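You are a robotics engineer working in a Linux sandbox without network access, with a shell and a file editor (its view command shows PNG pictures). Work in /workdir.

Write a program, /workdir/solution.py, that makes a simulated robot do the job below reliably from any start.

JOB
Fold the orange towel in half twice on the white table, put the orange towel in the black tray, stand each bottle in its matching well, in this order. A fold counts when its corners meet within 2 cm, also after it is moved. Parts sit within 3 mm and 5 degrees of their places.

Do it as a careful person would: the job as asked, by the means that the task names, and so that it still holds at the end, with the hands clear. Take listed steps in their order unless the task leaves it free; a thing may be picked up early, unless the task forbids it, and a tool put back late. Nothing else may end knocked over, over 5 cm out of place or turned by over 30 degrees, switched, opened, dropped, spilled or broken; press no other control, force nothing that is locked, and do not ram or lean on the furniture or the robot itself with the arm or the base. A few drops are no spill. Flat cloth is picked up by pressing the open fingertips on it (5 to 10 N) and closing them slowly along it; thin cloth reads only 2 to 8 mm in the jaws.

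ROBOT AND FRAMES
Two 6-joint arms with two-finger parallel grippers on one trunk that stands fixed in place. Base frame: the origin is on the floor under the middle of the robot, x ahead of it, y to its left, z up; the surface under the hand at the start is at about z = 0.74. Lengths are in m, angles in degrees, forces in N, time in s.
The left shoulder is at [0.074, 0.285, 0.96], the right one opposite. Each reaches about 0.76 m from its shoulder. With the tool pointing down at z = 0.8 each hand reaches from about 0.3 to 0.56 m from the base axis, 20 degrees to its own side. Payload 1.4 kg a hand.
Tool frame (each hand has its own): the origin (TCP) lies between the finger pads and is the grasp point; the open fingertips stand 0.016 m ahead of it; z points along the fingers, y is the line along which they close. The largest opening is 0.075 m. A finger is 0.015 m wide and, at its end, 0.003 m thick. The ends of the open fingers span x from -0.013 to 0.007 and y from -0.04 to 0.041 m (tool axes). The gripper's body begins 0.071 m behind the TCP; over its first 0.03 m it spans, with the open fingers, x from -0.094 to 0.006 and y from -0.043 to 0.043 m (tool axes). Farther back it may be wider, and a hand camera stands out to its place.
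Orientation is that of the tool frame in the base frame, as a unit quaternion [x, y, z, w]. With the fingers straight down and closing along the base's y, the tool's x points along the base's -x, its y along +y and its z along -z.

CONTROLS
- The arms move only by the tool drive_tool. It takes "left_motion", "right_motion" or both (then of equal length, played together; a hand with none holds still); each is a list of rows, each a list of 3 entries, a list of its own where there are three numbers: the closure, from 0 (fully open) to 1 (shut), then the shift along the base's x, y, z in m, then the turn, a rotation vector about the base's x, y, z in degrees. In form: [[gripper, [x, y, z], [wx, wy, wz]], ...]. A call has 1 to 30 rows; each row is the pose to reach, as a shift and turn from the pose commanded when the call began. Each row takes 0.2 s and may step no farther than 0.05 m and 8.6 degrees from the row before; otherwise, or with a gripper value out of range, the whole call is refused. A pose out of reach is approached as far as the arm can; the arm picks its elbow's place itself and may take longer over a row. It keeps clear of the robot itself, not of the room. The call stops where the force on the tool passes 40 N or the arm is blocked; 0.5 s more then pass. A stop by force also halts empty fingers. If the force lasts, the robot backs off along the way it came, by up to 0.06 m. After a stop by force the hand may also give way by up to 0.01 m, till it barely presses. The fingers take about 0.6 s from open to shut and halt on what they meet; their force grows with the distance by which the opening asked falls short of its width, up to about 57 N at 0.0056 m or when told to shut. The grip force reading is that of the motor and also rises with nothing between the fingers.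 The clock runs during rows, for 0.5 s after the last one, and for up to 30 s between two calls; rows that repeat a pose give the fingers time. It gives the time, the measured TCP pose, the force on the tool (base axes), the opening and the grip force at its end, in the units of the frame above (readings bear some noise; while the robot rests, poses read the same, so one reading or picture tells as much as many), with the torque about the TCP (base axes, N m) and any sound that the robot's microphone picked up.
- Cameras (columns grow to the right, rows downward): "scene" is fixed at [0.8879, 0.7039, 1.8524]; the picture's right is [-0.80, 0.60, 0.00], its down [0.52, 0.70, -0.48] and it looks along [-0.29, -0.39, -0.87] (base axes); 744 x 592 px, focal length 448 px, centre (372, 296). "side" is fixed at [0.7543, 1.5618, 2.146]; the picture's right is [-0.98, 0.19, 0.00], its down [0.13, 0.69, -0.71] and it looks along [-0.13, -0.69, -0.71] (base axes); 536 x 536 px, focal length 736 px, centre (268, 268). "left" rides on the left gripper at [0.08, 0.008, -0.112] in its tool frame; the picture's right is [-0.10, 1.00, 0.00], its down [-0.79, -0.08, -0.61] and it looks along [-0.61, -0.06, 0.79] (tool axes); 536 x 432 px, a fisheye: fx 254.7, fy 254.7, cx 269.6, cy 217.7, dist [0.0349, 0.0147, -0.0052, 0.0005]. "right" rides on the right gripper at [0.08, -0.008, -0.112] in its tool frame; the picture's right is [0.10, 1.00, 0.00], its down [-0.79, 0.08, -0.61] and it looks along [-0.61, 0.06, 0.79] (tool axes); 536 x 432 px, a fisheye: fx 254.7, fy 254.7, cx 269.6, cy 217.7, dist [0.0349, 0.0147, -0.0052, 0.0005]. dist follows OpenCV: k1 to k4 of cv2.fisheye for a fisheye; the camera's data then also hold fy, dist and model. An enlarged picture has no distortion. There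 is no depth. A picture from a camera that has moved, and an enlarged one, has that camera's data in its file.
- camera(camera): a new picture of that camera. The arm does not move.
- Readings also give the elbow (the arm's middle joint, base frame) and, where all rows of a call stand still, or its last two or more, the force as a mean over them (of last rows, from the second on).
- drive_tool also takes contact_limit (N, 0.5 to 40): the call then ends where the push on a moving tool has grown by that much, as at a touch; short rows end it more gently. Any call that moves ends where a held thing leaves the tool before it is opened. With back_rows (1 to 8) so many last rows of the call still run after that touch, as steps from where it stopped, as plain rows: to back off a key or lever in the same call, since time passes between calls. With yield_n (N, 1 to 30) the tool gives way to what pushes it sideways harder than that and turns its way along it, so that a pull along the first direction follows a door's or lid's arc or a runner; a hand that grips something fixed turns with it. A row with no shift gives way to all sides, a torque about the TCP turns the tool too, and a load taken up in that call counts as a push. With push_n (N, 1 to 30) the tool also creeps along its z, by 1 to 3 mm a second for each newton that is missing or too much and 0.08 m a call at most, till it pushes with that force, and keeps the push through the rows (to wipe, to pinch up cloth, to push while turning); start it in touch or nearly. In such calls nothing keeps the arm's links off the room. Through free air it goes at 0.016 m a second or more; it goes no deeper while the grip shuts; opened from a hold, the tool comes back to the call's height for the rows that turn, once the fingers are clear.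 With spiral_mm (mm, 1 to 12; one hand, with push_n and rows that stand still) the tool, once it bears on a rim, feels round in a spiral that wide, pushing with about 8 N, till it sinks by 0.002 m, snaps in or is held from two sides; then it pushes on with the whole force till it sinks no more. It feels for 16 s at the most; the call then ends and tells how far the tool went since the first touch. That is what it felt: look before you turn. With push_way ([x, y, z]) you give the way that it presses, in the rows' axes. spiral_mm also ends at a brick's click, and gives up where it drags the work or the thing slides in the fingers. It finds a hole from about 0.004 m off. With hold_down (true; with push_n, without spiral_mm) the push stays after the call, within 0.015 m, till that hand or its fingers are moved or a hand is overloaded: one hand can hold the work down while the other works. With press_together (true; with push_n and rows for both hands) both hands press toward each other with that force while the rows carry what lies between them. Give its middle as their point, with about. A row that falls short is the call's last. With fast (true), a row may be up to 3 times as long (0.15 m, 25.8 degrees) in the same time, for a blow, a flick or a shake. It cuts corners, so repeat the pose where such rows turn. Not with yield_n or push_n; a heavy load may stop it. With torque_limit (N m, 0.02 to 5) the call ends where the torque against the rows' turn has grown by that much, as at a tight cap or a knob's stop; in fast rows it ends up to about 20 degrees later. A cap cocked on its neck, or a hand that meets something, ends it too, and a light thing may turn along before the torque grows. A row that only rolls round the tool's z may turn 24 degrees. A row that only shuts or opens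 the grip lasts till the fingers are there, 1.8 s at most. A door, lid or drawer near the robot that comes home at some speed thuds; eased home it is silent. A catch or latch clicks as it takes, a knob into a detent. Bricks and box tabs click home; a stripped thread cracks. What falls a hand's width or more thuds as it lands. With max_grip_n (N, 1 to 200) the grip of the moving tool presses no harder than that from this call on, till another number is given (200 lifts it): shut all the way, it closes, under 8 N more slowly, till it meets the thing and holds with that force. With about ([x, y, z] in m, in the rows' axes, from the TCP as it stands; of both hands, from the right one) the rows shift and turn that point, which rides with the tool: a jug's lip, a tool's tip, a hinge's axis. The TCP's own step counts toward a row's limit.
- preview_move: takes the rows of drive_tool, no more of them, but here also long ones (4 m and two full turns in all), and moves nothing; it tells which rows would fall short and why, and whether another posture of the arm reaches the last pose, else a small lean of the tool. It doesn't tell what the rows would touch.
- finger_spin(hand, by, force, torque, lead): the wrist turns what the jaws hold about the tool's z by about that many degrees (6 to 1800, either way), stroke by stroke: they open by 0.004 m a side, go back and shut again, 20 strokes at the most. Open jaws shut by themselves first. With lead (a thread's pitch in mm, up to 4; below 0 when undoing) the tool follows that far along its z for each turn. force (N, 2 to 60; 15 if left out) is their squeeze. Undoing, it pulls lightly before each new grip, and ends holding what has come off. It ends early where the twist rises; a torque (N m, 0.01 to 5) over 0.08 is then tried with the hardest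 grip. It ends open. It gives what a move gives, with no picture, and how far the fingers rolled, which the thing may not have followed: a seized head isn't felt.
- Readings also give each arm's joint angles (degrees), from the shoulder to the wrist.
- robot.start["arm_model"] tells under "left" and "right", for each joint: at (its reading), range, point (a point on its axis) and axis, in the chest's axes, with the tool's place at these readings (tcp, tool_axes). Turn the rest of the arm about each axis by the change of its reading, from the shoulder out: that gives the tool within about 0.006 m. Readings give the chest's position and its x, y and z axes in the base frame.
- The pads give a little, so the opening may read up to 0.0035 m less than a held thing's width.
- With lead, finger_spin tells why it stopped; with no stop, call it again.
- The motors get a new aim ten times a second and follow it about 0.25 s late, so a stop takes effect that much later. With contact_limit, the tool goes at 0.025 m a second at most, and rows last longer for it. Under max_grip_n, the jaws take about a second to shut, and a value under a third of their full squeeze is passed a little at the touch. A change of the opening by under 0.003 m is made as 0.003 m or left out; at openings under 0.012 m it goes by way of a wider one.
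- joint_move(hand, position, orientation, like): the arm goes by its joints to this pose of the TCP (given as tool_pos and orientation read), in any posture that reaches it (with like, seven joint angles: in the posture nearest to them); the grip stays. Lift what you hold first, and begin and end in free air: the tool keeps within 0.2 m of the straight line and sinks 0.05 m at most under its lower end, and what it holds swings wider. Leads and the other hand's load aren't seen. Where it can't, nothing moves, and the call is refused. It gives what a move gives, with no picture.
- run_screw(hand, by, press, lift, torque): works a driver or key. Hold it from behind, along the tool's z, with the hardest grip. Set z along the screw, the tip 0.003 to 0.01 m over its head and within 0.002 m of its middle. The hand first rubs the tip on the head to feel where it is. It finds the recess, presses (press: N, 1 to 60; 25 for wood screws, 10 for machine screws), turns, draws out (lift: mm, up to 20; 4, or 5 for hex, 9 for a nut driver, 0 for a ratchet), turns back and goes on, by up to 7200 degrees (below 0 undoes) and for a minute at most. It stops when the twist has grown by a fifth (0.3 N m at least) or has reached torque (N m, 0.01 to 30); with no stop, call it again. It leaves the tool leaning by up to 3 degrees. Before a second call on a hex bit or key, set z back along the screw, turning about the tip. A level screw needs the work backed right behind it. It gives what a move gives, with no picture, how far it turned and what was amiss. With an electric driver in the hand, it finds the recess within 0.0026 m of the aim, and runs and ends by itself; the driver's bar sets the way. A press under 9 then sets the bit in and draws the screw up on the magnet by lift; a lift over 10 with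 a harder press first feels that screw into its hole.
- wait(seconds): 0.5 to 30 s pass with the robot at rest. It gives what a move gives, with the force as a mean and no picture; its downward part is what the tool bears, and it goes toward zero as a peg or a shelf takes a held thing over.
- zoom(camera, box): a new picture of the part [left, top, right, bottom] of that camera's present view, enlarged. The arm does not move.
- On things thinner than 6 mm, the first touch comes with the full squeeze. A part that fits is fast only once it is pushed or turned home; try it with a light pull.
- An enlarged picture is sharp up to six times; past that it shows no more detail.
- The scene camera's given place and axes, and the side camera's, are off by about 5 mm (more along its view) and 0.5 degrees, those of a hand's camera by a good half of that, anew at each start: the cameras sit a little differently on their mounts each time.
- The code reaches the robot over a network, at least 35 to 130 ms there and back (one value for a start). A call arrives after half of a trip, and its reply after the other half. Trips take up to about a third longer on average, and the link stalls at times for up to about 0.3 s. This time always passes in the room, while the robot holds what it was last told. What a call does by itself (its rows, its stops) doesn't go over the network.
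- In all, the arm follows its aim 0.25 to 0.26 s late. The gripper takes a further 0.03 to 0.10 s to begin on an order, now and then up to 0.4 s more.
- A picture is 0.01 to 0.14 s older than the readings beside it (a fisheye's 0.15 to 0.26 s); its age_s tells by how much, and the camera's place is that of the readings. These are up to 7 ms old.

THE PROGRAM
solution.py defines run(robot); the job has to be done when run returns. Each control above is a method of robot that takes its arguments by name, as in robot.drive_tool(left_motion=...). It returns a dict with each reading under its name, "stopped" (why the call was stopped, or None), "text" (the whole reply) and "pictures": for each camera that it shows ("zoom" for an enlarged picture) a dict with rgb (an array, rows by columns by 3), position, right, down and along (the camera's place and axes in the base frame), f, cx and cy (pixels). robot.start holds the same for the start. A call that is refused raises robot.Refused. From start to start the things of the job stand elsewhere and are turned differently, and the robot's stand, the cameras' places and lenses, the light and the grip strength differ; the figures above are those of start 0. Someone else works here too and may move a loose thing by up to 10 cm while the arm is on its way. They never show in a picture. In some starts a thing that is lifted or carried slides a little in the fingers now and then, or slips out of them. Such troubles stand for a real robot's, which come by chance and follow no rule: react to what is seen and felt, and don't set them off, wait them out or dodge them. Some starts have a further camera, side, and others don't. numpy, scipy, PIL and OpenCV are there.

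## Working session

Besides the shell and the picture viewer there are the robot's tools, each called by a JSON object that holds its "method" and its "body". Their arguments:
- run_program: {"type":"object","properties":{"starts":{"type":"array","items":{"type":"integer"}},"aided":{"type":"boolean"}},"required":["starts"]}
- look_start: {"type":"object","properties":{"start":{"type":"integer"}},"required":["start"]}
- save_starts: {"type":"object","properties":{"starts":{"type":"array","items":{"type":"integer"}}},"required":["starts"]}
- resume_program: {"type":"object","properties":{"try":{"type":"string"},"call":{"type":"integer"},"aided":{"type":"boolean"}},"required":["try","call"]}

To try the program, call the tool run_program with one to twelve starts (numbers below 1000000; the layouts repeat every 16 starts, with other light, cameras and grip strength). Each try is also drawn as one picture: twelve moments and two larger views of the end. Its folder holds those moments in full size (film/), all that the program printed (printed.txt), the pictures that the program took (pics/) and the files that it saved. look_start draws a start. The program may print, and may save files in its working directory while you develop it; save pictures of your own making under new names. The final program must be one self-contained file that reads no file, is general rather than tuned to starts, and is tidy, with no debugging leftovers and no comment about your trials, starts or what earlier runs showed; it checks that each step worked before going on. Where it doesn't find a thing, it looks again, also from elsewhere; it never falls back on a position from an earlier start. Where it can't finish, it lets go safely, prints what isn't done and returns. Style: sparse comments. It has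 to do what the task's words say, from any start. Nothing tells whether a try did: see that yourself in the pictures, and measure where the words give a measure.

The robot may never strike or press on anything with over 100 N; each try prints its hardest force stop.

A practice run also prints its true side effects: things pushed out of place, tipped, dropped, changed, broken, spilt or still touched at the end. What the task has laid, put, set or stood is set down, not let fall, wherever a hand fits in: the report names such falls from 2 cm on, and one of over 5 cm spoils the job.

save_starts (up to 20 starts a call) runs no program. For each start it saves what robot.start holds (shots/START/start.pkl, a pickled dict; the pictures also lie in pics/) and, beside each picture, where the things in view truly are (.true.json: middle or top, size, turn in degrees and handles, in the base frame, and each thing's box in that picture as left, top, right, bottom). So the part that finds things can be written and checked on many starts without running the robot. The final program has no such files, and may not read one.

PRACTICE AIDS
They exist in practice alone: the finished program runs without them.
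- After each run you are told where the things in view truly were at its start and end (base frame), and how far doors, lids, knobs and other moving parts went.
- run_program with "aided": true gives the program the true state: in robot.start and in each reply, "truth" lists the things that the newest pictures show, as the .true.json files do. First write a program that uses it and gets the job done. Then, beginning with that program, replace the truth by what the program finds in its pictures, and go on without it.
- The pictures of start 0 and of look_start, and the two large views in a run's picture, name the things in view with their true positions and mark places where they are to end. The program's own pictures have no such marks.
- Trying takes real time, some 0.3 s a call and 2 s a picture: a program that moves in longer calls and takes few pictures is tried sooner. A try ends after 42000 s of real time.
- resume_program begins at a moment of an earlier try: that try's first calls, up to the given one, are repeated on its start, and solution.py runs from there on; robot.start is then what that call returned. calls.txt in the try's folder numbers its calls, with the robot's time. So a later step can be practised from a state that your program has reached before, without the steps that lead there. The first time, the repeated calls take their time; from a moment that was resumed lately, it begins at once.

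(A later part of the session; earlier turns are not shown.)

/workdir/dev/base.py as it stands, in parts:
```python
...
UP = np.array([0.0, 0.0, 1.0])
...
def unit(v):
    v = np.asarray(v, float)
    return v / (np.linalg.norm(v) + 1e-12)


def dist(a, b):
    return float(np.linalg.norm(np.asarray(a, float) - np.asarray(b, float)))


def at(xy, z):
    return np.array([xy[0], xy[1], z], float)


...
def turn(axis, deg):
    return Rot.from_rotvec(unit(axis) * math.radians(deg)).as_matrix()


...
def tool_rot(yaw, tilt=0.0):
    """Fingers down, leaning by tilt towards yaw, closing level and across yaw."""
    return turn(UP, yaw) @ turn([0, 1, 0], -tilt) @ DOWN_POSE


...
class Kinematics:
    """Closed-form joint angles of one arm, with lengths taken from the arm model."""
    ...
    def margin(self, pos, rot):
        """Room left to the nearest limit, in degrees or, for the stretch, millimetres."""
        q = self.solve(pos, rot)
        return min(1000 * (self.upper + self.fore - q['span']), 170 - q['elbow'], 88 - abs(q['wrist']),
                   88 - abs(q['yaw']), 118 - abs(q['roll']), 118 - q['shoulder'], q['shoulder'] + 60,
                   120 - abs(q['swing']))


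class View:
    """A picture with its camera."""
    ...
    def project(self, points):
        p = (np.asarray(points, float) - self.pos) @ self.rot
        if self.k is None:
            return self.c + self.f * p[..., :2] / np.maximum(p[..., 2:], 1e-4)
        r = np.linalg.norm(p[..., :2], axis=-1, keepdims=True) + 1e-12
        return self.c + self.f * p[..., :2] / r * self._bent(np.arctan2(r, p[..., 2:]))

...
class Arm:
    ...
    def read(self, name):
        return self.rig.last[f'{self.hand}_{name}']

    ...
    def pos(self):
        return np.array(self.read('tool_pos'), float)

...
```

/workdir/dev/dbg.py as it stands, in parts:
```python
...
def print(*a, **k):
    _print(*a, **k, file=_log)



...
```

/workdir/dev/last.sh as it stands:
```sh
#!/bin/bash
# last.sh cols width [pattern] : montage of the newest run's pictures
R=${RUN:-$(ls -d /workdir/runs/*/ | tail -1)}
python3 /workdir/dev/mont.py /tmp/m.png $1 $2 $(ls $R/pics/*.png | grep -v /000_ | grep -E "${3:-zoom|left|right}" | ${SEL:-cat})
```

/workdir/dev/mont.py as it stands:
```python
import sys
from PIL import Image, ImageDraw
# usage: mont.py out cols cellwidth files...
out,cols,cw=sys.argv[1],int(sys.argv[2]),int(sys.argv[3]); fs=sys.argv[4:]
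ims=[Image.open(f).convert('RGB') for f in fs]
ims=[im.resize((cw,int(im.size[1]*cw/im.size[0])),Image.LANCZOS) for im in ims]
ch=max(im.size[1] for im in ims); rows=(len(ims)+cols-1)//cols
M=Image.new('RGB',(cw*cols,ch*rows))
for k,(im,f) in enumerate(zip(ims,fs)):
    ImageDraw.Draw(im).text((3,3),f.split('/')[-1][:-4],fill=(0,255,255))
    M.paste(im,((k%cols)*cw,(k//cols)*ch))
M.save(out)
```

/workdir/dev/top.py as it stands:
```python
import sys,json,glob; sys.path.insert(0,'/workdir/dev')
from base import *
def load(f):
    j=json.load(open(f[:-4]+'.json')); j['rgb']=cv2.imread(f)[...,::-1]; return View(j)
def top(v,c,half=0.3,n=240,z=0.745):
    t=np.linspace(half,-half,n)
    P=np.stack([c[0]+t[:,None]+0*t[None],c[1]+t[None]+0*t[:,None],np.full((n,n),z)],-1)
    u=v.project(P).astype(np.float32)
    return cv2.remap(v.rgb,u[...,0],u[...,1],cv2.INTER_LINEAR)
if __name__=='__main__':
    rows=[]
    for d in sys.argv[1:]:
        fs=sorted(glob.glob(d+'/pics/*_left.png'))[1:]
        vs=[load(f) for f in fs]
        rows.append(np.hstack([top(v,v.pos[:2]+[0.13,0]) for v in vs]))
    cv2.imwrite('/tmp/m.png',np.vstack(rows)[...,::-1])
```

```bash
cd /workdir; for d in runs/027_*; do echo $d; grep -v -E '^  towel|^(at|up|over|down) ' $d/log.txt | cut -c1-210; done; RUN=runs/027_start7 SEL="head -12" dev/last.sh 4 480
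```

```text
runs/027_start1
sealant tilt 12
shut t=22.0 pos=[ 0.3744 -0.4184  0.8053] err=[-0.6 -0.4  0.3] rot=[ 0.1  0.2 -0.1] F=[-0.3 -0.5 -0.4] w=0.0339 gf=29.8 stop=None
   truth [([0.421, -0.005, 0.834], 1)] well [0.42 0.  ]
   ! right 50.8  [ -0.9  -4.9 -20.4] 3.1 the right tool went since the first touch: [-0.0006, -0.0028, 0.0]
spiral t=50.8 pos=[ 0.4191 -0.0049  0.8096] err=[ -0.9  -4.9 -20.4] rot=[ 3.  -0.7  0.5] F=[ 0.2  2.1 10. ] w=0.0339 gf=29.4 stop=None
   | the right tool went since the first touch: [-0.0006, -0.0028, 0.0]
   ! right 52.3  [-1.9  1.1  0.7] 0.5 right hand out of reach, approached as far as the arm can: row 1 (row 1: the arm can't take that pose from this posture; short by 0.0 m and 3.0 degrees)
   ! right 53.8 astray [ -3.7 -14.4 -31.1] 0.5 
   truth [([0.419, -0.005, 0.794], 0)]
compound tilt 6
shut t=65.4 pos=[ 0.4526 -0.329   0.8101] err=[3.6 2.  5.1] rot=[-0.5 -0.3 -0.1] F=[ 2.  -1.3  0.7] w=0.038 gf=28.4 stop=None
   truth [([0.37, -0.006, 0.832], 1)] well [0.367 0.   ]
   ! right 77.9  [ -0.9   1.6 -13.6] 0.3 the right tool went since the first touch: [-0.0014, -0.0006, -0.0169] | stopped in row 3 (right hand): it sank and bears again, or is held from two sides; the commanded
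spiral t=77.9 pos=[0.3661 0.0016 0.8164] err=[0. 0. 0.] rot=[0. 0. 0.] F=[-1.  -0.2 -0.7] w=0.038 gf=28.3 stop=stopped in row 3 (right hand): it sank and bears again, or is held from two sides; the commanded po
   | the right tool went since the first touch: [-0.0014, -0.0006, -0.0169] | stopped in row 3 (right hand): it sank and bears again, or is held from two sides; the commanded pose is now the measured one
   truth [([0.37, -0.008, 0.794], 0)]
polish tilt 21
shut t=92.2 pos=[ 0.4514 -0.423   0.8154] err=[2.4 0.  0.4] rot=[-0.3 -0.2  0.1] F=[-0.6 -0.5  0.9] w=0.038 gf=29.3 stop=None
   truth [([0.472, -0.007, 0.835], 1)] well [0.473 0.   ]
   ! right 105.1  [  5.6   1.4 -18.1] 1.8 the right tool went since the first touch: [0.0042, 0.0, -0.0245] | stopped in row 3 (right hand): it sank and bears again, or is held from two sides; the commanded pos
spiral t=105.1 pos=[0.4786 0.0014 0.8219] err=[0. 0. 0.] rot=[0. 0. 0.] F=[-0.4  0.6 -1. ] w=0.038 gf=28.5 stop=stopped in row 3 (right hand): it sank and bears again, or is held from two sides; the commanded p
   | the right tool went since the first touch: [0.0042, 0.0, -0.0245] | stopped in row 3 (right hand): it sank and bears again, or is held from two sides; the commanded pose is now the measured one
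   truth [([0.477, -0.01, 0.799], 0)]
runs/027_start11
compound tilt 18
shut t=21.8 pos=[ 0.4125 -0.3136  0.805 ] err=[-0.5  0.4  0. ] rot=[-0.  -0.2  0.3] F=[-0.5  0.   1.9] w=0.0382 gf=31.6 stop=None
   ! right 24.8  [ 0.4 -1.4 -0.4] 0.3 heard: thud, thud, thud | stopped in row 4 (right hand): the held thing left the tool; the commanded pose is now the measured one
   truth [([0.356, -0.273, 0.76], 90)] well [0.417 0.05 ]
spiral t=45.3 pos=[0.4177 0.0501 0.7632] err=[  0.7   0.1 -66.8] rot=[-0.  -0.5 -0.2] F=[-2.1 -1.8  4.6] w=0.0 gf=0.0 stop=None
   | 
   ! right 52.8 astray [-11.1  -2.2 -36.6] 4.3 
   truth [([0.356, -0.273, 0.76], 90)]
wax tilt 9
   ! right 55.7  [ 5.2  4.9 -4.6] 1.3 right hand out of reach, approached as far as the arm can: row 4 (row 4: joint 4 at its end (1 is at the shoulder); short by 0.014 m and 0.0 degrees)
   ! right 59.5 astray [14.2  5.7  9.5] 3.6 
   ! right 62.8 astray [15.1  1.6 55.6] 4.2 
   ! right 65.7 astray [ 30.  -28.  -11.1] 8.7 
shut t=65.7 pos=[ 0.4651 -0.4584  0.8395] err=[0. 0. 0.] rot=[0. 0. 0.] F=[ 1.3 -2.7 12.5] w=0.0 gf=0.0 stop=None
   ! right 67.1 astray [-46.1  19.4 -45.9] 12.7 
   truth [([-0.598, -0.991, 0.021], 90)] well [0.364 0.05 ]
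   ! right 97.3  [ -3.7   3.3 -60.5] 2.7 the right tool went since the first touch: [-0.0003, -0.0009, 0.0002]
spiral t=97.3 pos=[0.3603 0.0533 0.7595] err=[ -3.7   3.3 -60.5] rot=[ 2.6 -0.8  0.4] F=[1.5 0.3 7.6] w=0.0 gf=0.2 stop=None
   | the right tool went since the first touch: [-0.0003, -0.0009, 0.0002]
   ! right 98.5 astray [-18.6  15.3   2.5] 3.1 
   ! right 100.0 astray [  7.7 -25.4 -25.2] 4.5 
   truth [([-0.598, -0.991, 0.021], 90)]
polish tilt 36
shut t=112.2 pos=[ 0.4919 -0.2955  0.8206] err=[ 1.9 -1.5  5.6] rot=[-1.2 -0.1 -0.1] F=[-2.8  0.7  0.4] w=0.0378 gf=30.7 stop=None
   truth [([0.52, 0.038, 0.828], 2)] well [0.523 0.05 ]
   ! right 141.0  [ 12.    2.1 -18.4] 12.0 the right tool went since the first touch: [0.0032, 0.0016, -0.0004]
spiral t=141.0 pos=[0.535  0.0521 0.8216] err=[ 12.    2.1 -18.4] rot=[ 7.2 -9.6  0.3] F=[0.2 3.5 8.1] w=0.0377 gf=30.7 stop=None
   | the right tool went since the first touch: [0.0032, 0.0016, -0.0004]
   ! right 142.0 astray [-29.8 -27.7 -46.9] 9.9 
   ! right 143.5 astray [ -4.3  -7.2 -17. ] 2.5 
   truth [([0.535, 0.049, 0.795], 0)]
runs/027_start7
glaze tilt 27
shut t=20.4 pos=[ 0.3279 -0.3045  0.8154] err=[0.9 0.5 0.4] rot=[-0.  -0.2  0.1] F=[-0.1 -0.7 -0.1] w=0.04 gf=29.2 stop=None
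   truth [([0.476, 0.038, 0.83], 2)] well [0.476 0.05 ]
   ! right 34.9  [  3.7   2.8 -15.8] 2.4 the right tool went since the first touch: [0.0015, 0.0046, -0.0243] | stopped in row 3 (right hand): it sank and bears again, or is held from two sides; the commanded p
spiral t=34.9 pos=[0.4797 0.0528 0.8242] err=[0. 0. 0.] rot=[0. 0. 0.] F=[-0.2 -0.5 -0.8] w=0.04 gf=28.8 stop=stopped in row 3 (right hand): it sank and bears again, or is held from two sides; the commanded pos
   | the right tool went since the first touch: [0.0015, 0.0046, -0.0243] | stopped in row 3 (right hand): it sank and bears again, or is held from two sides; the commanded pose is now the measured one
   truth [([0.477, 0.043, 0.799], 0)]
polish tilt 21
shut t=49.1 pos=[ 0.3957 -0.3702  0.815 ] err=[ 0.7 -0.2  0. ] rot=[-0.   0.   0.1] F=[-0.2  0.2  0.8] w=0.038 gf=29.3 stop=None
   truth [([0.424, 0.039, 0.834], 2)] well [0.423 0.05 ]
   ! right 63.0  [ -1.3   1.  -17.2] 0.6 the right tool went since the first touch: [-0.0007, 0.0041, -0.0251] | stopped in row 3 (right hand): it sank and bears again, or is held from two sides; the commanded 
spiral t=63.0 pos=[0.4217 0.051  0.8228] err=[0. 0. 0.] rot=[0. 0. 0.] F=[0.6 1.1 0.3] w=0.038 gf=28.5 stop=stopped in row 3 (right hand): it sank and bears again, or is held from two sides; the commanded pose 
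   | the right tool went since the first touch: [-0.0007, 0.0041, -0.0251] | stopped in row 3 (right hand): it sank and bears again, or is held from two sides; the commanded pose is now the measured one
   truth [([0.424, 0.043, 0.799], 0)]
compound tilt 9
shut t=77.4 pos=[ 0.4821 -0.4029  0.8042] err=[ 1.1  0.1 -0.8] rot=[-0.1 -0.2  0. ] F=[-0.6 -0.5  0.9] w=0.0377 gf=29.6 stop=None
   truth [([0.321, 0.042, 0.831], 1)] well [0.317 0.05 ]
   ! right 104.2  [ 0.1 -4.1  6.5] 3.4 the right tool went since the first touch: [-0.0003, -0.0032, 0.0005]
spiral t=104.2 pos=[0.3171 0.0459 0.8365] err=[ 0.1 -4.1  6.5] rot=[ 3.1 -1.3  0.2] F=[0.  1.6 8.3] w=0.0377 gf=29.2 stop=None
   | the right tool went since the first touch: [-0.0003, -0.0032, 0.0005]
   ! right 105.7  [-0.8 -0.1  0.8] 0.3 right hand out of reach, approached as far as the arm can: row 1 (row 1: the arm can't take that pose from this posture; short by 0.0 m and 3.0 degrees)
   ! right 107.2 astray [ -7.4 -10.7 -26. ] 0.8 
   truth [([0.315, 0.045, 0.794], 0)]
```

View /tmp/m.png

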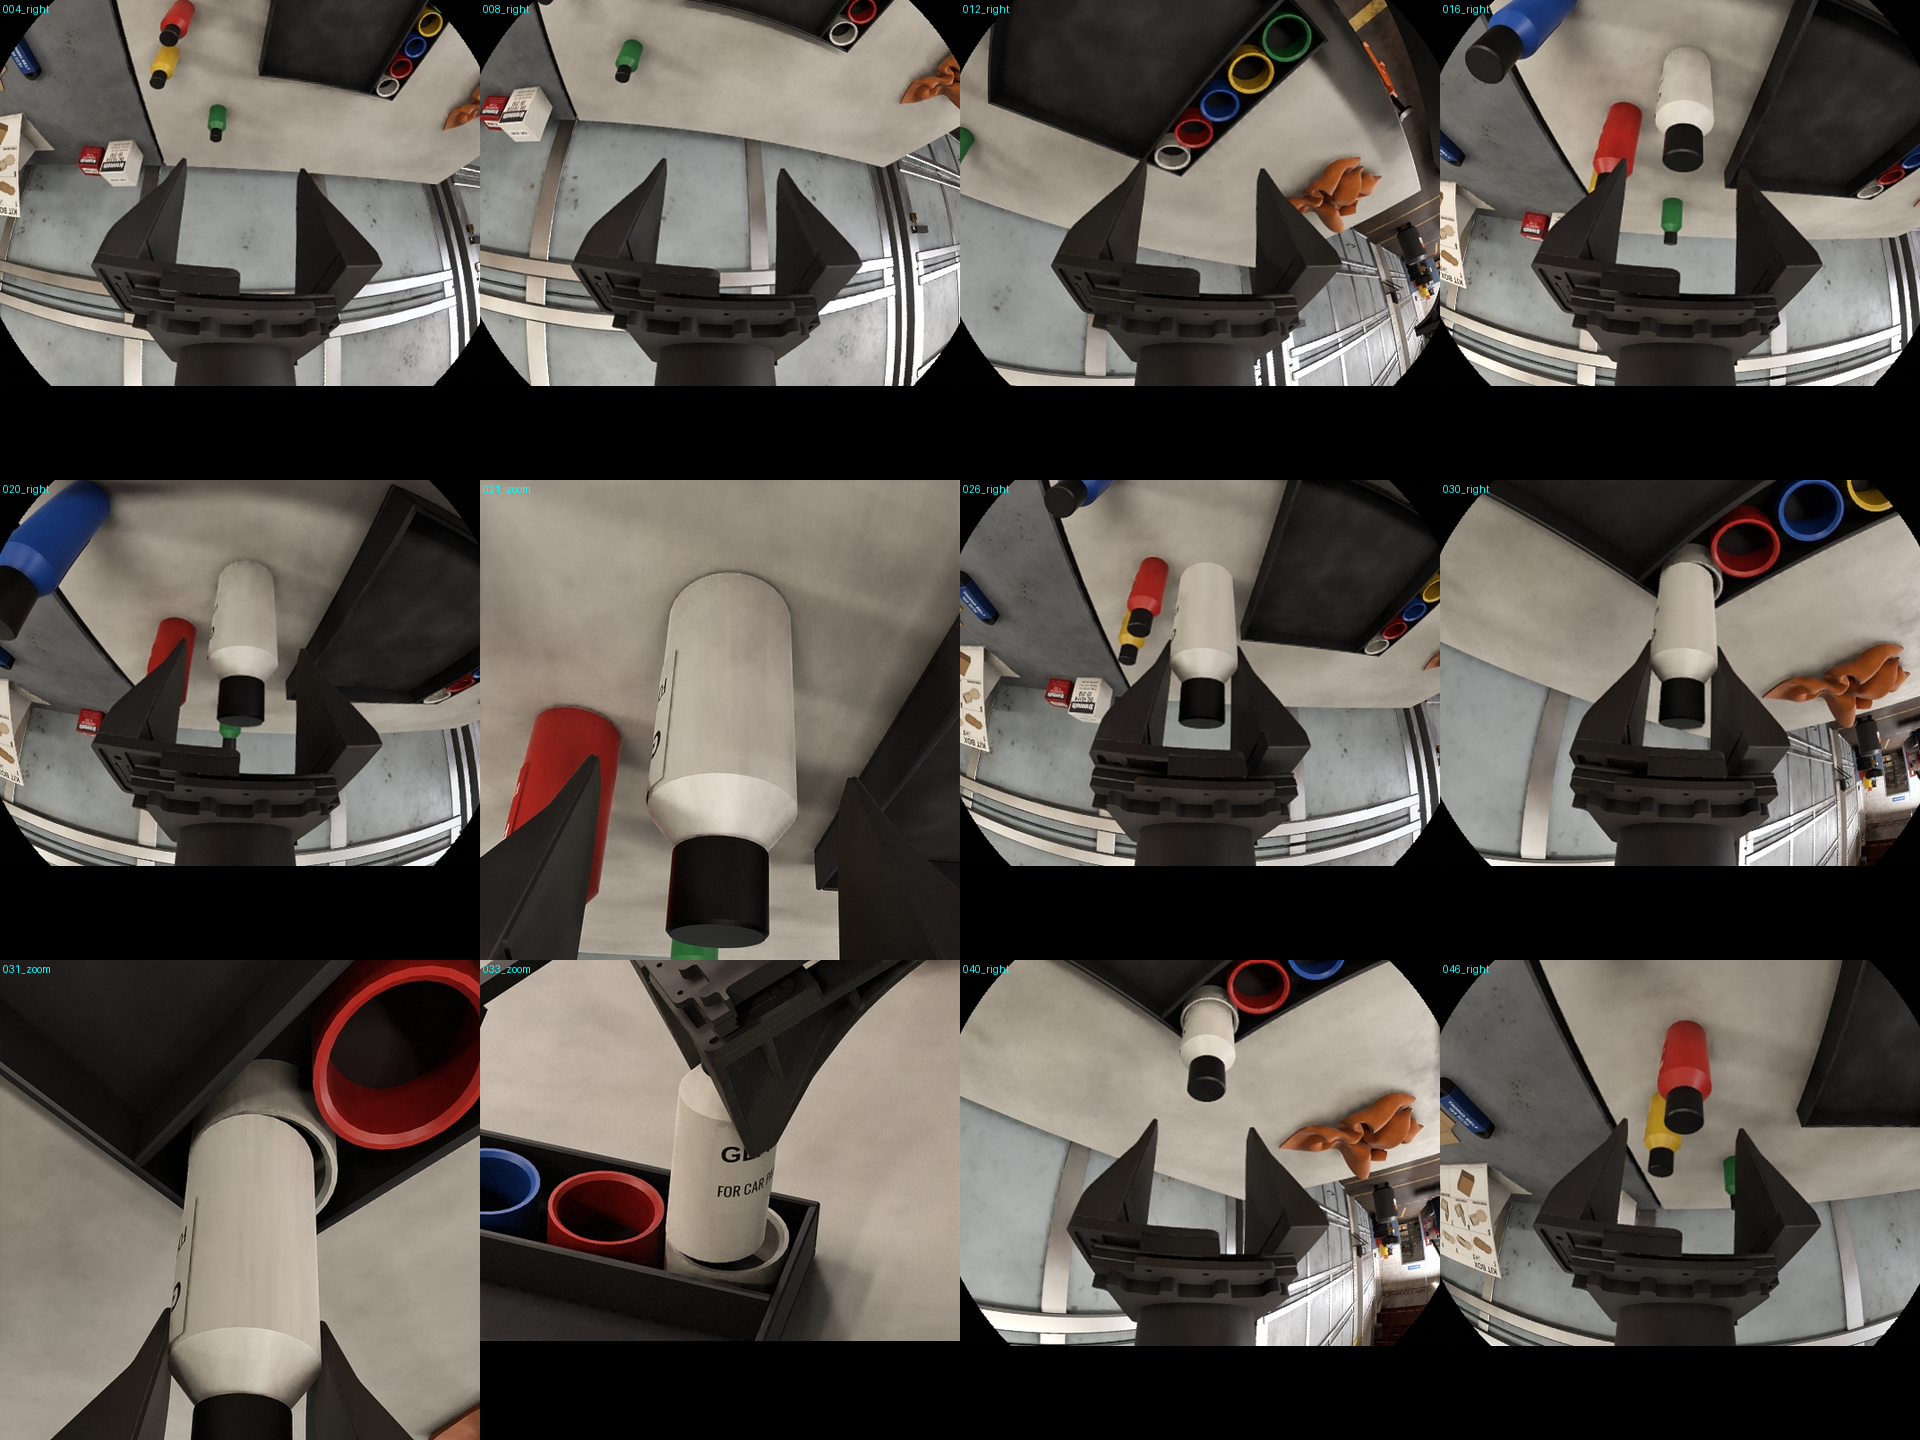

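```bash
cd /workdir; RUN=runs/027_start11 SEL="sed -n 4,9p" dev/last.sh 6 320; sed -n 14,26p runs/027_start11/calls.txt | cut -c1-150; grep -E '^(at|up) ' runs/027_start11/log.txt | head -2 | cut -c1-250
```

```text
14 16.7 s camera
15 18.0 s drive_tool
16 19.1 s wait
17 19.2 s camera
18 19.3 s zoom
19 21.8 s drive_tool
20 24.8 s drive_tool
21 25.9 s wait
22 26.1 s camera
23 29.9 s drive_tool
24 31.1 s wait
25 31.2 s camera
26 31.3 s zoom
at t=19.1 pos=[ 0.4138 -0.315   0.8068] err=[ 0.8 -1.   1.8] rot=[-0.3 -0.3  0. ] F=[ 0.2 -0.2  0.3] w=0.075 gf=0.1 stop=None
up t=24.8 pos=[ 0.4134 -0.3154  0.9246] err=[0. 0. 0.] rot=[0. 0. 0.] F=[0.7 0.3 0.2] w=0.0 gf=0.1 stop=stopped in row 4 (right hand): the held thing left the tool; the commanded pose is now the measured one
```

View /tmp/m.png

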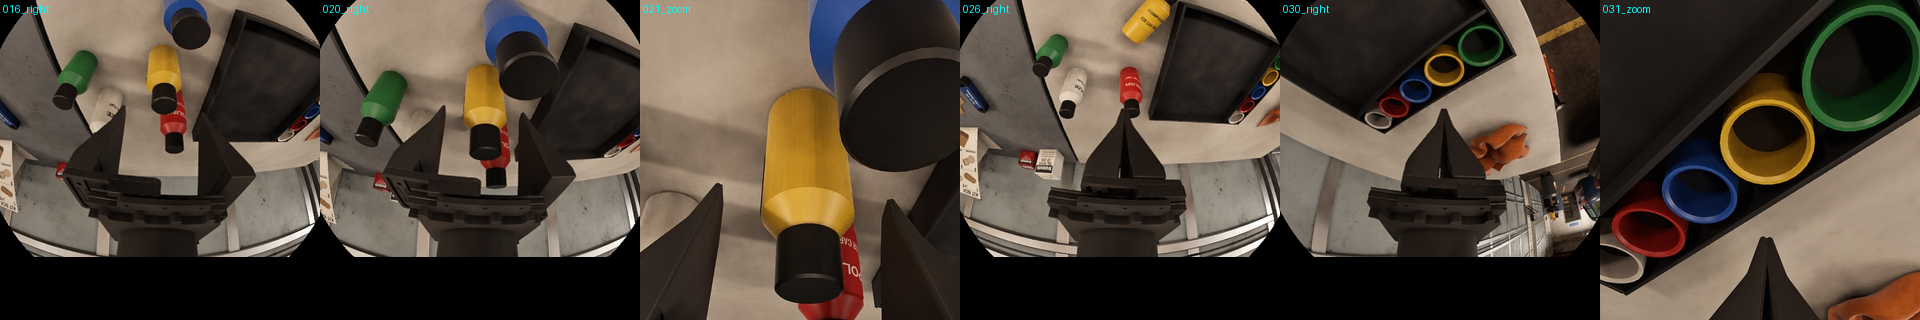

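```bash
cd /workdir
cat > /tmp/t.py <<'EOF'
import sys,pickle; sys.path.insert(0,'/workdir/dev')
from base import *
np.set_printoptions(precision=3,suppress=True)
s=pickle.load(open('/workdir/shots/0/start.pkl','rb'))
K=Kinematics(s['arm_model']['left'],np.array(s['chest position'])); print(vars(K))
print([np.round(pickle.load(open(f'/workdir/shots/{i}/start.pkl','rb'))[h+'_tool_pos'],2).tolist() for i in range(0,16,2) for h in ('left','right')])
v=View(s['pictures']['left']); R=Rot.from_quat(s['left_orientation']).as_matrix(); p=np.array(s['left_tool_pos'])
cp=R.T@(v.pos-p); cr=R.T@v.rot
for q in ([0,.0375,.016],[0,-.0375,.016],[0,0,.016]): print(v.project(p+R@q))
for c in ([.36,.22],[.40,.37],[.505,.22],[.505,.32]):
    g=np.array([[x,y,.74] for x in np.linspace(-.3,.3,13) for y in np.linspace(-.3,.3,13) if x*x+y*y<.091])+[c[0],c[1],0]
    res=[]
    for yaw in (0,45,90):
      best=[]
      for z in np.arange(1.0,1.4,.05):
        for tilt in range(0,70,10):
          for back in (0,10,20):
            for dx in np.arange(-.2,.21,.05):
              for dy in np.arange(-.15,.16,.05):
                P=np.array([c[0]+dx,c[1]+dy,z]); ax=np.cross(UP,at(P[:2]-K.base,0))
                Rr=turn(ax,-tilt)@tool_rot(yaw,-back)
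                if K.margin(P,Rr)<12: continue
                v.pos,v.rot=P+Rr@cp,Rr@cr; u=v.project(g)
                ok=(u[:,1]>4)&(u[:,1]<178)&(np.linalg.norm(u-v.c,axis=1)<275)&(np.abs(u[:,0]-268)<262)
                ob=np.degrees(np.arctan2(dist(v.pos[:2],c),v.pos[2]-.74))
                best.append((ok.mean()-0.004*ob,ok.mean(),ob,z,tilt,back,dx,dy,v.pos[2]-.74))
      print(c,yaw,np.array(max(best)))
EOF
timeout 550 python3 /tmp/t.py
```

```text
{'base': array([0.06, 0.3 ]), 'height': np.float64(0.9601), 'offset': 0.01995845685417587, 'upper': 0.26406014466405187, 'fore': 0.25216308215121425, 'kink': 13.770468502454776, 'wrist': 0.07395265501564326, 'centre': array([-0.044, -0.   , -0.166])}
[[0.27, 0.02, 0.96], [0.35, -0.28, 0.96], [0.3, 0.14, 0.96], [0.26, -0.47, 1.01], [0.27, 0.02, 0.96], [0.19, -0.53, 0.98], [0.27, 0.05, 0.96], [0.26, -0.59, 0.96], [0.31, 0.14, 0.96], [0.25, -0.48, 0.98], [0.26, 0.09, 1.0], [0.34, -0.2, 0.96], [0.33, 0.09, 0.96], [0.29, -0.56, 0.96], [0.32, 0.09, 0.96], [0.23, -0.5, 1.01]]
[332.403 189.295]
[207.873 199.589]
[269.346 194.094]
[0.36, 0.22] 0 [ 0.669  0.814 36.41   1.05  30.     0.    -0.15   0.     0.369]
[0.36, 0.22] 45 [ 0.582  0.664 20.33   1.05  20.     0.    -0.05   0.05   0.395]
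[0.36, 0.22] 90 [ 0.578  0.637 14.708  1.1   30.    20.    -0.05   0.05   0.472]
[0.4, 0.37] 0 [ 0.662  0.832 42.437  1.05  30.     0.    -0.2   -0.1    0.366]
[0.4, 0.37] 45 [ 0.66   0.823 40.823  1.05  50.    20.    -0.2    0.     0.365]
[0.4, 0.37] 90 [ 0.584  0.655 17.79   1.1   30.     0.    -0.05   0.     0.443]
[0.505, 0.22] 0 [ 0.728  0.885 39.243  1.1   50.    20.    -0.2    0.1    0.416]
[0.505, 0.22] 45 [ 0.667  0.805 34.562  1.15  40.     0.    -0.2    0.     0.467]
[0.505, 0.22] 90 [ 0.651  0.726 18.571  1.2   40.    10.    -0.1    0.05   0.553]
[0.505, 0.32] 0 [ 0.724  0.876 38.016  1.1   30.     0.    -0.2    0.05   0.418]
[0.505, 0.32] 45 [ 0.688  0.832 35.989  1.15  40.     0.    -0.2   -0.05   0.459]
[0.505, 0.32] 90 [ 0.643  0.743 24.977  1.25  50.     0.    -0.15  -0.05   0.582]
```

```bash
cd /workdir; cat > /tmp/t.py <<'EOF'
import sys,pickle,json; sys.path.insert(0,'/workdir/dev')
from top import *
np.set_printoptions(precision=4,suppress=True)
# nominal camera in tool frame
def toolcam(v):
    r,a=unit([0.10,1.0,0]),unit([-0.61,0.06,0.79]); a=unit(a-r*(a@r)); v.pos=np.array([.08,-.008,-.112]); v.rot=np.array([r,np.cross(a,r),a]).T; return v
ims=[]
for f,w in (('runs/027_start7/pics/004_right.png',.075),('runs/027_start11/pics/030_right.png',0)):
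    v=toolcam(load(f)); im=cv2.resize((255*(v.rgb/255.)**0.6).astype(np.uint8),None,fx=2,fy=2)
    F=np.array([[.004,0,.016],[.004,.003,.016],[-.003,0,.016],[-.06,0,-.055],[.006,0,-.06],[.006,.025,-.05],[.006,.022,-.07],[.004,.008,-.012]])
    for s in (1,-1):
        P=(F+[0,w/2,0])*[1,s,1]; u=v.project(P)*2
        for i,q in enumerate(u): cv2.circle(im,tuple(q.astype(int)),3,(255,0,0),-1); cv2.putText(im,str(i),tuple(q.astype(int)+4),0,.5,(255,255,0))
    B=np.array([[x,y,z] for x in (-.094,.006) for y in (-.043,.043) for z in (-.071,-.101)])
    for q in v.project(B)*2: cv2.circle(im,tuple(q.astype(int)),4,(0,255,0),-1)
    ims.append(im[300:,130:950])
cv2.imwrite('/tmp/m.png',np.hstack(ims)[...,::-1])
EOF
python3 /tmp/t.py
```

```text
(no output)
```

View /tmp/m.png

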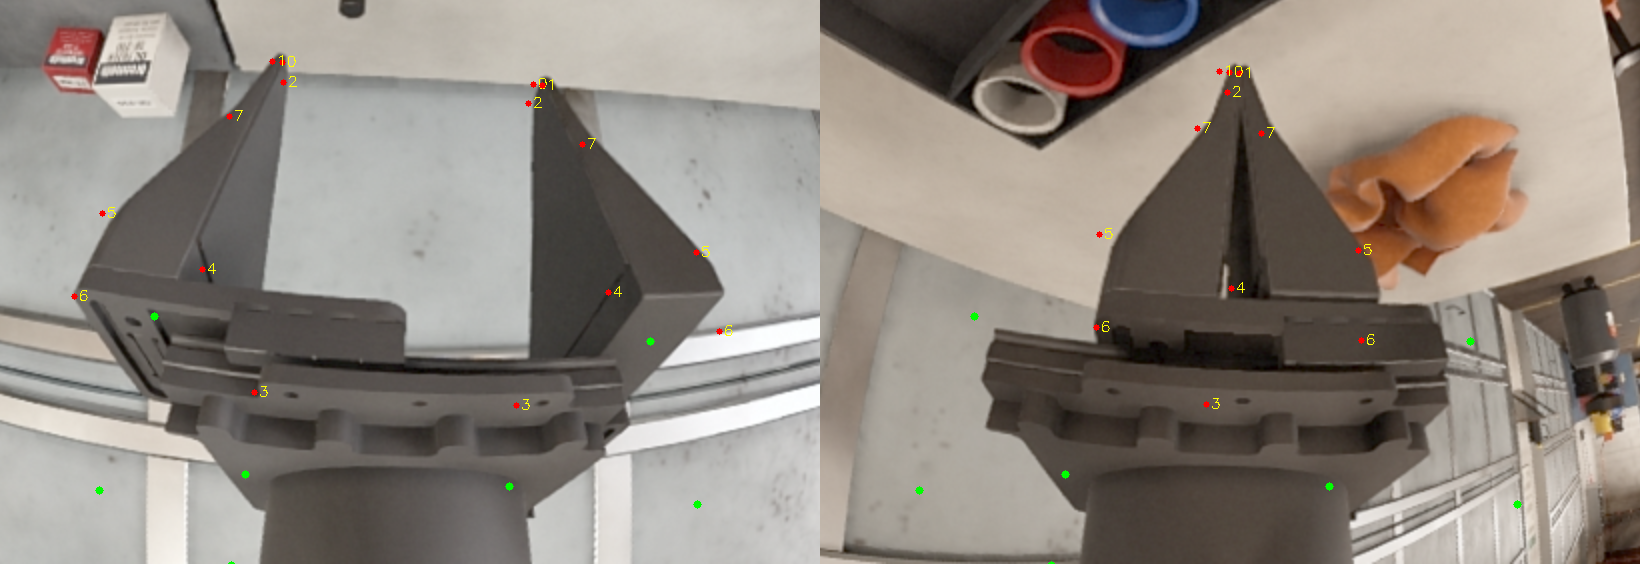

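```bash
mkdir -p /workdir/src; cd /workdir; cat > src/a_geometry.py <<'EOF'
"""Folds a towel twice, lays it in the tray and stands the bottles in their wells."""
import itertools
import math
from collections import namedtuple

import cv2
import numpy as np
from scipy.spatial.transform import Rotation as Rot

TABLE = 0.74
MAX_OPEN = 0.075
UP = np.array([0.0, 0.0, 1.0])
DOWN_POSE = np.diag([-1.0, 1.0, -1.0])
TIPS = np.array([0.0, 0.0, 0.016])
FINGER = np.array([[0.004, 0, 0.016], [0.004, 0.003, 0.016], [-0.003, 0, 0.016], [0.006, 0.025, -0.05],
                   [0.006, 0.025, -0.065], [0.006, 0, -0.065], [-0.07, 0, -0.065]])


class Setback(Exception):
    """A step did not work out and has to be begun anew."""


def unit(v):
    v = np.asarray(v, float)
    return v / (np.linalg.norm(v, axis=-1, keepdims=True) + 1e-12)


def dist(a, b):
    return float(np.linalg.norm(np.asarray(a, float) - np.asarray(b, float)))


def at(xy, z):
    xy = np.asarray(xy, float)[..., :2]
    return np.concatenate([xy, np.broadcast_to(z, xy.shape[:-1])[..., None]], -1)


def heading(v):
    return math.degrees(math.atan2(v[1], v[0]))


def way(deg):
    return np.stack([np.cos(np.radians(deg)), np.sin(np.radians(deg))], -1)


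def wrap(deg, period=360.0):
    return (deg + period / 2) % period - period / 2


def turn(axis, deg):
    return cv2.Rodrigues(unit(axis) * math.radians(deg))[0]


def angle(r0, r1):
    return math.degrees(math.acos(np.clip((np.trace(r0.T @ r1) - 1) / 2, -1, 1)))


def lattice(low, high, cell):
    return np.stack(np.meshgrid(*(np.arange(a, b, cell) for a, b in zip(low, high))), -1)


def ramp(x, zero, one):
    return np.clip((x - zero) / (one - zero), 0, 1)


def tool_rot(yaw, tilt=0.0):
    """Fingers down, leaning by tilt towards yaw, closing level and across yaw."""
    return turn(UP, yaw) @ turn([0, 1, 0], -tilt) @ DOWN_POSE


def leaning(toward, deg):
    """Swings fingers that point down by deg towards a heading."""
    return turn(at(way(toward - 90), 0), deg)


def closure(width):
    return float(np.clip(1 - width / MAX_OPEN, 0, 1))


EOF
cat > src/b_view.py <<'EOF'
HUES = {'orange': (19, 11), 'red': (358, 12), 'yellow': (44, 13), 'green': (130, 40), 'blue': (220, 30)}


def balance(rgb):
    """Colour of white in a picture, from its brighter, pale pixels."""
    p = rgb.reshape(-1, 3)[::5].astype(float)
    top = p.max(1)
    p = p[(p.min(1) > 0.55 * top) & (top < 250)]
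    level = p.mean(1)
    return np.median(p[level >= np.percentile(level, 60)], 0)


class View:
    """A picture with its camera."""

    def __init__(self, pic, white, shift=0.0):
        self.pos = np.array(pic['position'], float) + shift
        self.rot = Rot.from_matrix(np.array([pic['right'], pic['down'], pic['along']], float).T).as_matrix()
        self.f, self.c = float(pic['f']), np.array([pic['cx'], pic['cy']], float) - 0.5
        self.k = np.array(pic['dist'], float) if pic.get('model') == 'fisheye' else None
        self.rgb = cv2.GaussianBlur((pic['rgb'] / white).astype(np.float32), (0, 0), 0.7 if self.k is not None else 1.2)
        self.hsv = cv2.cvtColor(self.rgb, cv2.COLOR_RGB2HSV)
        rows, cols = self.rgb.shape[:2]
        self.clear = np.zeros((rows, cols), np.uint8)
        self.clear[2:-2, 2:-2] = 1
        if self.k is not None:
            self.clear[np.linalg.norm(lattice((0, 0), (cols, rows), 1) - self.c, axis=-1) > 1.08 * self.f] = 0

    def _bent(self, t):
        k = self.k
        return t * (1 + t * t * (k[0] + t * t * (k[1] + t * t * (k[2] + t * t * k[3]))))

    def project(self, points):
        p = (np.asarray(points, float) - self.pos) @ self.rot
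        if self.k is None:
            return self.c + self.f * p[..., :2] / np.maximum(p[..., 2:], 1e-2)
        r = np.hypot(p[..., :1], p[..., 1:2]) + 1e-12
        return self.c + self.f * p[..., :2] / r * self._bent(np.minimum(np.arctan2(r, p[..., 2:]), 1.7))

    def hide(self, points, rim=0.02):
        """Marks the hull of these points as covered."""
        hull = cv2.convexHull(self.project(points).round().astype(np.int32))
        cv2.fillConvexPoly(self.clear, hull, 0)
        cv2.polylines(self.clear, [hull], True, 0, max(1, int(2 * rim * self.f)))

    def pick(self, image, pixels):
        u = np.asarray(pixels, np.float32)
        flat = u.reshape(-1, u.shape[-2], 2)
        out = cv2.remap(image.astype(np.float32), flat[..., 0], flat[..., 1], cv2.INTER_LINEAR)
        return out.reshape(u.shape[:-1] + image.shape[2:])

    def sample(self, image, points):
        return self.pick(image, self.project(points))

    def tint(self, name):
        """How well each pixel matches a colour, from 0 to 1."""
        hue, colour, light = np.moveaxis(self.hsv, -1, 0)
        if name == 'black':
            return ramp(light, 0.42, 0.28) * ramp(colour * light, 0.16, 0.1)
        if name == 'white':
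            return ramp(light, 0.3, 0.45) * ramp(colour, 0.36, 0.24)
        middle, span = HUES[name]
        return ramp(np.abs(wrap(hue - middle)), span + 2, span - 2) * ramp(colour, 0.34, 0.5) * ramp(light, 0.08, 0.16)

    def match(self, parts, places):
        """Score of a pattern at each place; a part is (weight, image, points as seen from the place)."""
        score = 0.0
        for weight, image, points in parts:
            u = self.project(places[..., None, :] + points)
            seen = self.pick(self.clear, u)
            score = score + weight * (self.pick(image, u) * seen).sum(-1) / np.maximum(seen.sum(-1), 0.7 * seen.shape[-1])
        return score

    def fit(self, outline, spread):
        """Parameters that lay a model's lines on the picture's edges, and the share that found an edge.

        outline(parameters) lists (points, sign): the left of the line is brighter (1), darker (-1) or just other (0).
        """
        spread = np.asarray(spread, float)
        logs = np.log(self.rgb + 0.08)
        draws = np.random.default_rng(0).standard_normal((900, len(spread)))

        def trace(z):
            lines = [(self.project(points), sign) for points, sign in outline(z * spread)]
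            return (np.concatenate([(u[1:] + u[:-1]) / 2 for u, _ in lines]),
                    np.concatenate([unit(np.diff(u, axis=0)) @ [[0, -1], [1, 0]] for u, _ in lines]),
                    np.concatenate([[sign] * (len(u) - 1) for u, sign in lines]))

        z, width = np.zeros(len(spread)), 1.2
        pixel = max(1.0, self.f / 450)
        for _ in range(2):
            u, normal, sign = trace(z)
            slope = np.stack([((trace(z + 0.05 * e)[0] - u) * normal).sum(1) / 0.05 for e in np.eye(len(z))]) / pixel
            seen = self.pick(self.clear, u) > 0.99
            if seen.sum() < 10:
                return z * spread, 0.0
            u, normal, sign, slope = u[seen], normal[seen], sign[seen], slope[:, seen]
            reach = int(np.clip(2.5 * width * np.linalg.norm(slope, axis=0).max(), 6, 45))
            ticks = np.arange(-reach, reach + 0.1, 0.5)
            line = u[:, None] + pixel * ticks[:, None] * normal[:, None]
            step = pixel * normal[:, None]
            ahead, behind = self.pick(logs, line + step), self.pick(logs, line - step)
            change = np.where(sign[:, None] == 0, np.linalg.norm(ahead - behind, axis=-1),
                              sign[:, None] * (ahead.max(-1) - behind.max(-1)))
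            edges = np.maximum(change, 0) / (np.abs(change) + 0.2) * self.pick(self.clear, line)
            mean, scatter = z.copy(), np.eye(len(z)) * width
            for _ in range(7):
                tries = mean + draws @ scatter
                shifts = (tries - z) @ slope
                blur = max(0.4, 0.3 * shifts.std(0).mean())
                soft = (edges[:, None] * np.exp(-0.5 * ((ticks[:, None] - ticks) / blur) ** 2)).max(-1)
                found = soft[np.arange(len(u)), np.clip(np.round(2 * (shifts + reach)).astype(int), 0, len(ticks) - 1)]
                best = np.argsort(2 * (tries ** 2).sum(1) - 100 * found.mean(1))[:40]
                mean = tries[best].mean(0)
                scatter = 1.3 * np.linalg.cholesky(np.cov(tries[best].T).reshape(len(z), -1) + 1e-6 * np.eye(len(z))).T
            z, width = mean, 0.5
        return z * spread, float((found[best[0]] > 0.25).mean())


EOF
sed -i 's/best = np.argsort(2 \* (tries \*\* 2).sum(1) - 100/best = np.argsort(0.5 * (tries ** 2).sum(1) - 100/' src/b_view.py
cat > dev/off.py <<'EOF'
import sys,json,glob,os,pickle,time
exec(''.join(open(f).read() for f in sorted(glob.glob('/workdir/src/[a-h]*.py'))))
np.set_printoptions(precision=4,suppress=True,linewidth=200)
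def pic_of(f):
    j=json.load(open(f[:-4]+'.json')); j['rgb']=cv2.imread(f)[...,::-1]; return j
def tool_of(pic,hand):
    s=1 if hand=='right' else -1
    r,a=unit([0.10*s,1.0,0]),unit([-0.61,0.06*s,0.79]); a=unit(a-r*(a@r)); M=np.array([r,np.cross(a,r),a]).T
    R=np.array([pic['right'],pic['down'],pic['along']]).T@M.T
    return np.array(pic['position'])-R@[.08,-.008*s,-.112],R
def load(f,hand='right',width=.075):
    p=pic_of(f); v=View(p,balance(pic_of(os.path.dirname(f)+f'/000_{hand}.png')['rgb'])); v.raw=np.ascontiguousarray(p['rgb'])
    v.tcp,v.R=tool_of(p,hand)
    if 'hide_hand' in globals(): hide_hand(v,v.tcp,v.R,width)
    return v
def draw(v,lines,im=None,col=(0,255,255),k=1):
    im=cv2.resize(v.raw,None,fx=k,fy=k,interpolation=cv2.INTER_CUBIC) if im is None else im
    for p,s in lines: cv2.polylines(im,[(((v.project(p)+.5)*k-.5)*8).astype(np.int32)],False,col,1,cv2.LINE_AA,3)
    return im
def save(ims,cols,w=None,out='/tmp/m.png'):
    w=w or ims[0].shape[1]; ims=[cv2.resize(i,(w,int(i.shape[0]*w/i.shape[1])),interpolation=cv2.INTER_AREA) for i in ims]
    h=max(i.shape[0] for i in ims); ims=[np.pad(i,((0,h-i.shape[0]),(0,0),(0,0))) for i in ims]
    ims+=[ims[0]*0]*(-len(ims)%cols)
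    cv2.imwrite(out,np.vstack([np.hstack(ims[k:k+cols]) for k in range(0,len(ims),cols)])[...,::-1])
EOF
cat > /tmp/t.py <<'EOF'
exec(open('/workdir/dev/off.py').read())
def outline(cam,foot,axis,r,h,body,rc,cap):
    rel=cam-foot; up=rel@axis; e=unit(rel-up*axis); D=rel@e; s=np.cross(axis,e)
    def ring(z,rad,a): return foot+np.multiply.outer(z,axis)+rad*(np.cos(a)[...,None]*e+np.sin(a)[...,None]*s)
    p,q=math.acos(min(1,r/D)),math.acos(min(1,rc/D)); L=np.linspace
    return [(ring(L(.003,body-.002,9),r,np.array(p)),0),(ring(L(.003,body-.002,9),r,np.array(-p)),0),(ring(0,r,L(-p,p,11)),0),(ring(body,r,L(-p,p,9)),0),
      (ring(L(h-cap,h,6),rc,np.array(q)),-1),(ring(L(h,h-cap,6),rc,np.array(-q)),-1),(ring(h,rc,L(q,2*np.pi-q,11)),-1),(ring(h-cap,rc,L(-q,q,9)),-1)]
ims=[]
for run,n,r,h,w in (('027_start7',21,.021,.11,.075),('027_start11',21,.02,.10,.075),('027_start1',21,.018,.10,.075),('027_start7',50,.02,.11,.075)):
    v=load(glob.glob(f'runs/{run}/pics/{n:03d}_*.png')[0]); t=time.time()
    foot=at(v.tcp,v.tcp[2]-h+.035)
    m=lambda x: outline(v.pos,foot+x[:3],unit(UP+at(x[3:5],0)),r,h,h-.034+x[5],.013+x[6],.02+x[7])
    x,q=v.fit(m,[.004,.004,.004,.02,.02,.003,.001,.002]); print(run,x,q,time.time()-t)
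    ims.append(draw(v,m(x)))
save(ims,4,450)
EOF
python3 /tmp/t.py; ls runs/027_start7/pics | grep png | tr '\n' ' '
```

```text
027_start7 [ 0.0003  0.0002 -0.0004 -0.0201  0.0083 -0.0009 -0.0003  0.0017] 1.0 0.034810781478881836
027_start11 [-0.0003  0.0015 -0.0042 -0.0087  0.0307  0.0007 -0.0004  0.0014] 0.9838709677419355 0.027263402938842773
027_start1 [ 0.0052 -0.0015 -0.0058 -0.0246 -0.0019  0.0006 -0.0001  0.0019] 1.0 0.02809739112854004
000_left.png 000_right.png 000_scene.png 000_side.png 004_right.png 008_right.png 012_right.png 016_right.png 020_right.png 021_zoom.png 026_right.png 030_right.png 031_zoom.png 032_scene.png 033_zoom.png 040_right.png 041_scene.png 046_right.png 049_right.png 054_right.png 058_right.png 059_zoom.png 066_right.png 067_scene.png 072_right.png 075_right.png 080_right.png 084_right.png 085_zoom.png 092_right.png 093_scene.png Traceback (most recent call last):
  File "/tmp/t.py", line 10, in <module>
    v=load(glob.glob(f'runs/{run}/pics/{n:03d}_*.png')[0]); t=time.time()
           ~~~~~~~~~~~~~~~~~~~~~~~~~~~~~~~~~~~~~~~~~~~^^^
IndexError: list index out of range
```

View /tmp/m.png

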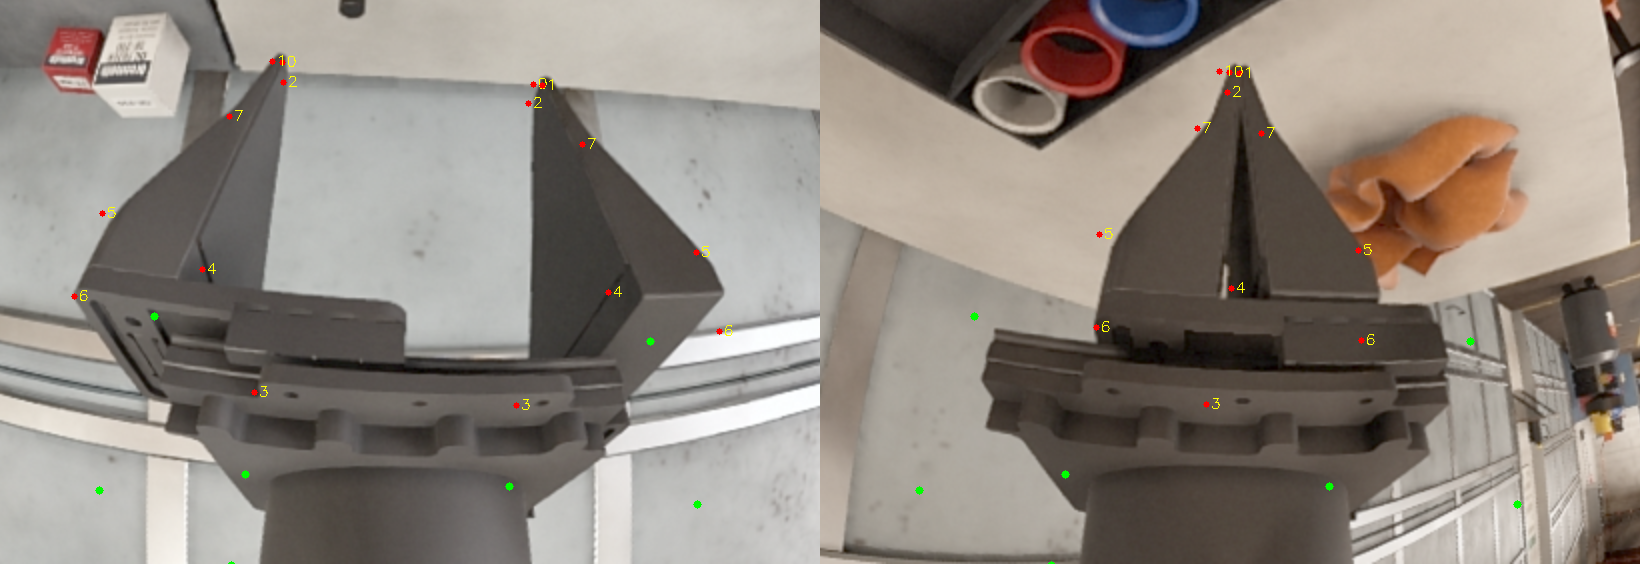

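```bash
cd /workdir; cat > /tmp/t.py <<'EOF'
exec(open('/workdir/dev/off.py').read())
ims=[]
D=[.042,.040,.036,.040,.042]
for f,c in (('027_start11/pics/031_zoom.png',(.47,-.075)),('027_start11/pics/030_right.png',(.47,-.075)),('027_start7/pics/012_right.png',(.37,-.075)),('027_start1/pics/012_right.png',(.42,-.125))):
    v=load('runs/'+f); a=np.linspace(0,360,25)
    def m(x):
        R=turn(UP,x[3])@turn([1,0,0],x[4])@turn([0,1,0],x[5]); o=at(c,.77)+[0,.119,0]+x[:3]; L=[]
        for i in range(5):
            ce=np.array([(i-2)*.0536,0,0])
            L+=[(o+(ce+at(way(a)*(D[i]/2+.005+x[6]),0))@R.T,1),(o+(ce+at(way(-a)*(D[i]/2+.0015+x[7]),-.002+x[8]))@R.T,1)]
        return L
    x,q=v.fit(m,[.007,.007,.007,2,1.5,1.5,.0005,.0005,.0005]); print(f,x,q)
    im=draw(v,m(x),k=1 if 'zoom' in f else 3)
    ims.append(im if 'zoom' in f else im[:700,700:1400])
save(ims,4,480)
EOF
python3 /tmp/t.py
```

```text
027_start11/pics/031_zoom.png [-0.0015  0.0042  0.0046  0.1618 -0.2042 -0.9284  0.0002 -0.0006  0.0001] 1.0
027_start11/pics/030_right.png [-0.0014  0.0043  0.004   0.1511 -0.109  -0.8983  0.0004 -0.0006  0.0002] 0.9958333333333333
027_start7/pics/012_right.png [-0.0027  0.0094  0.0061  0.1052  0.3769 -0.3453  0.0004 -0.0005  0.0001] 1.0
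027_start1/pics/012_right.png [-0.0008  0.012   0.004   1.0698  0.5317 -0.4034  0.0005 -0.0005  0.0001] 1.0
```

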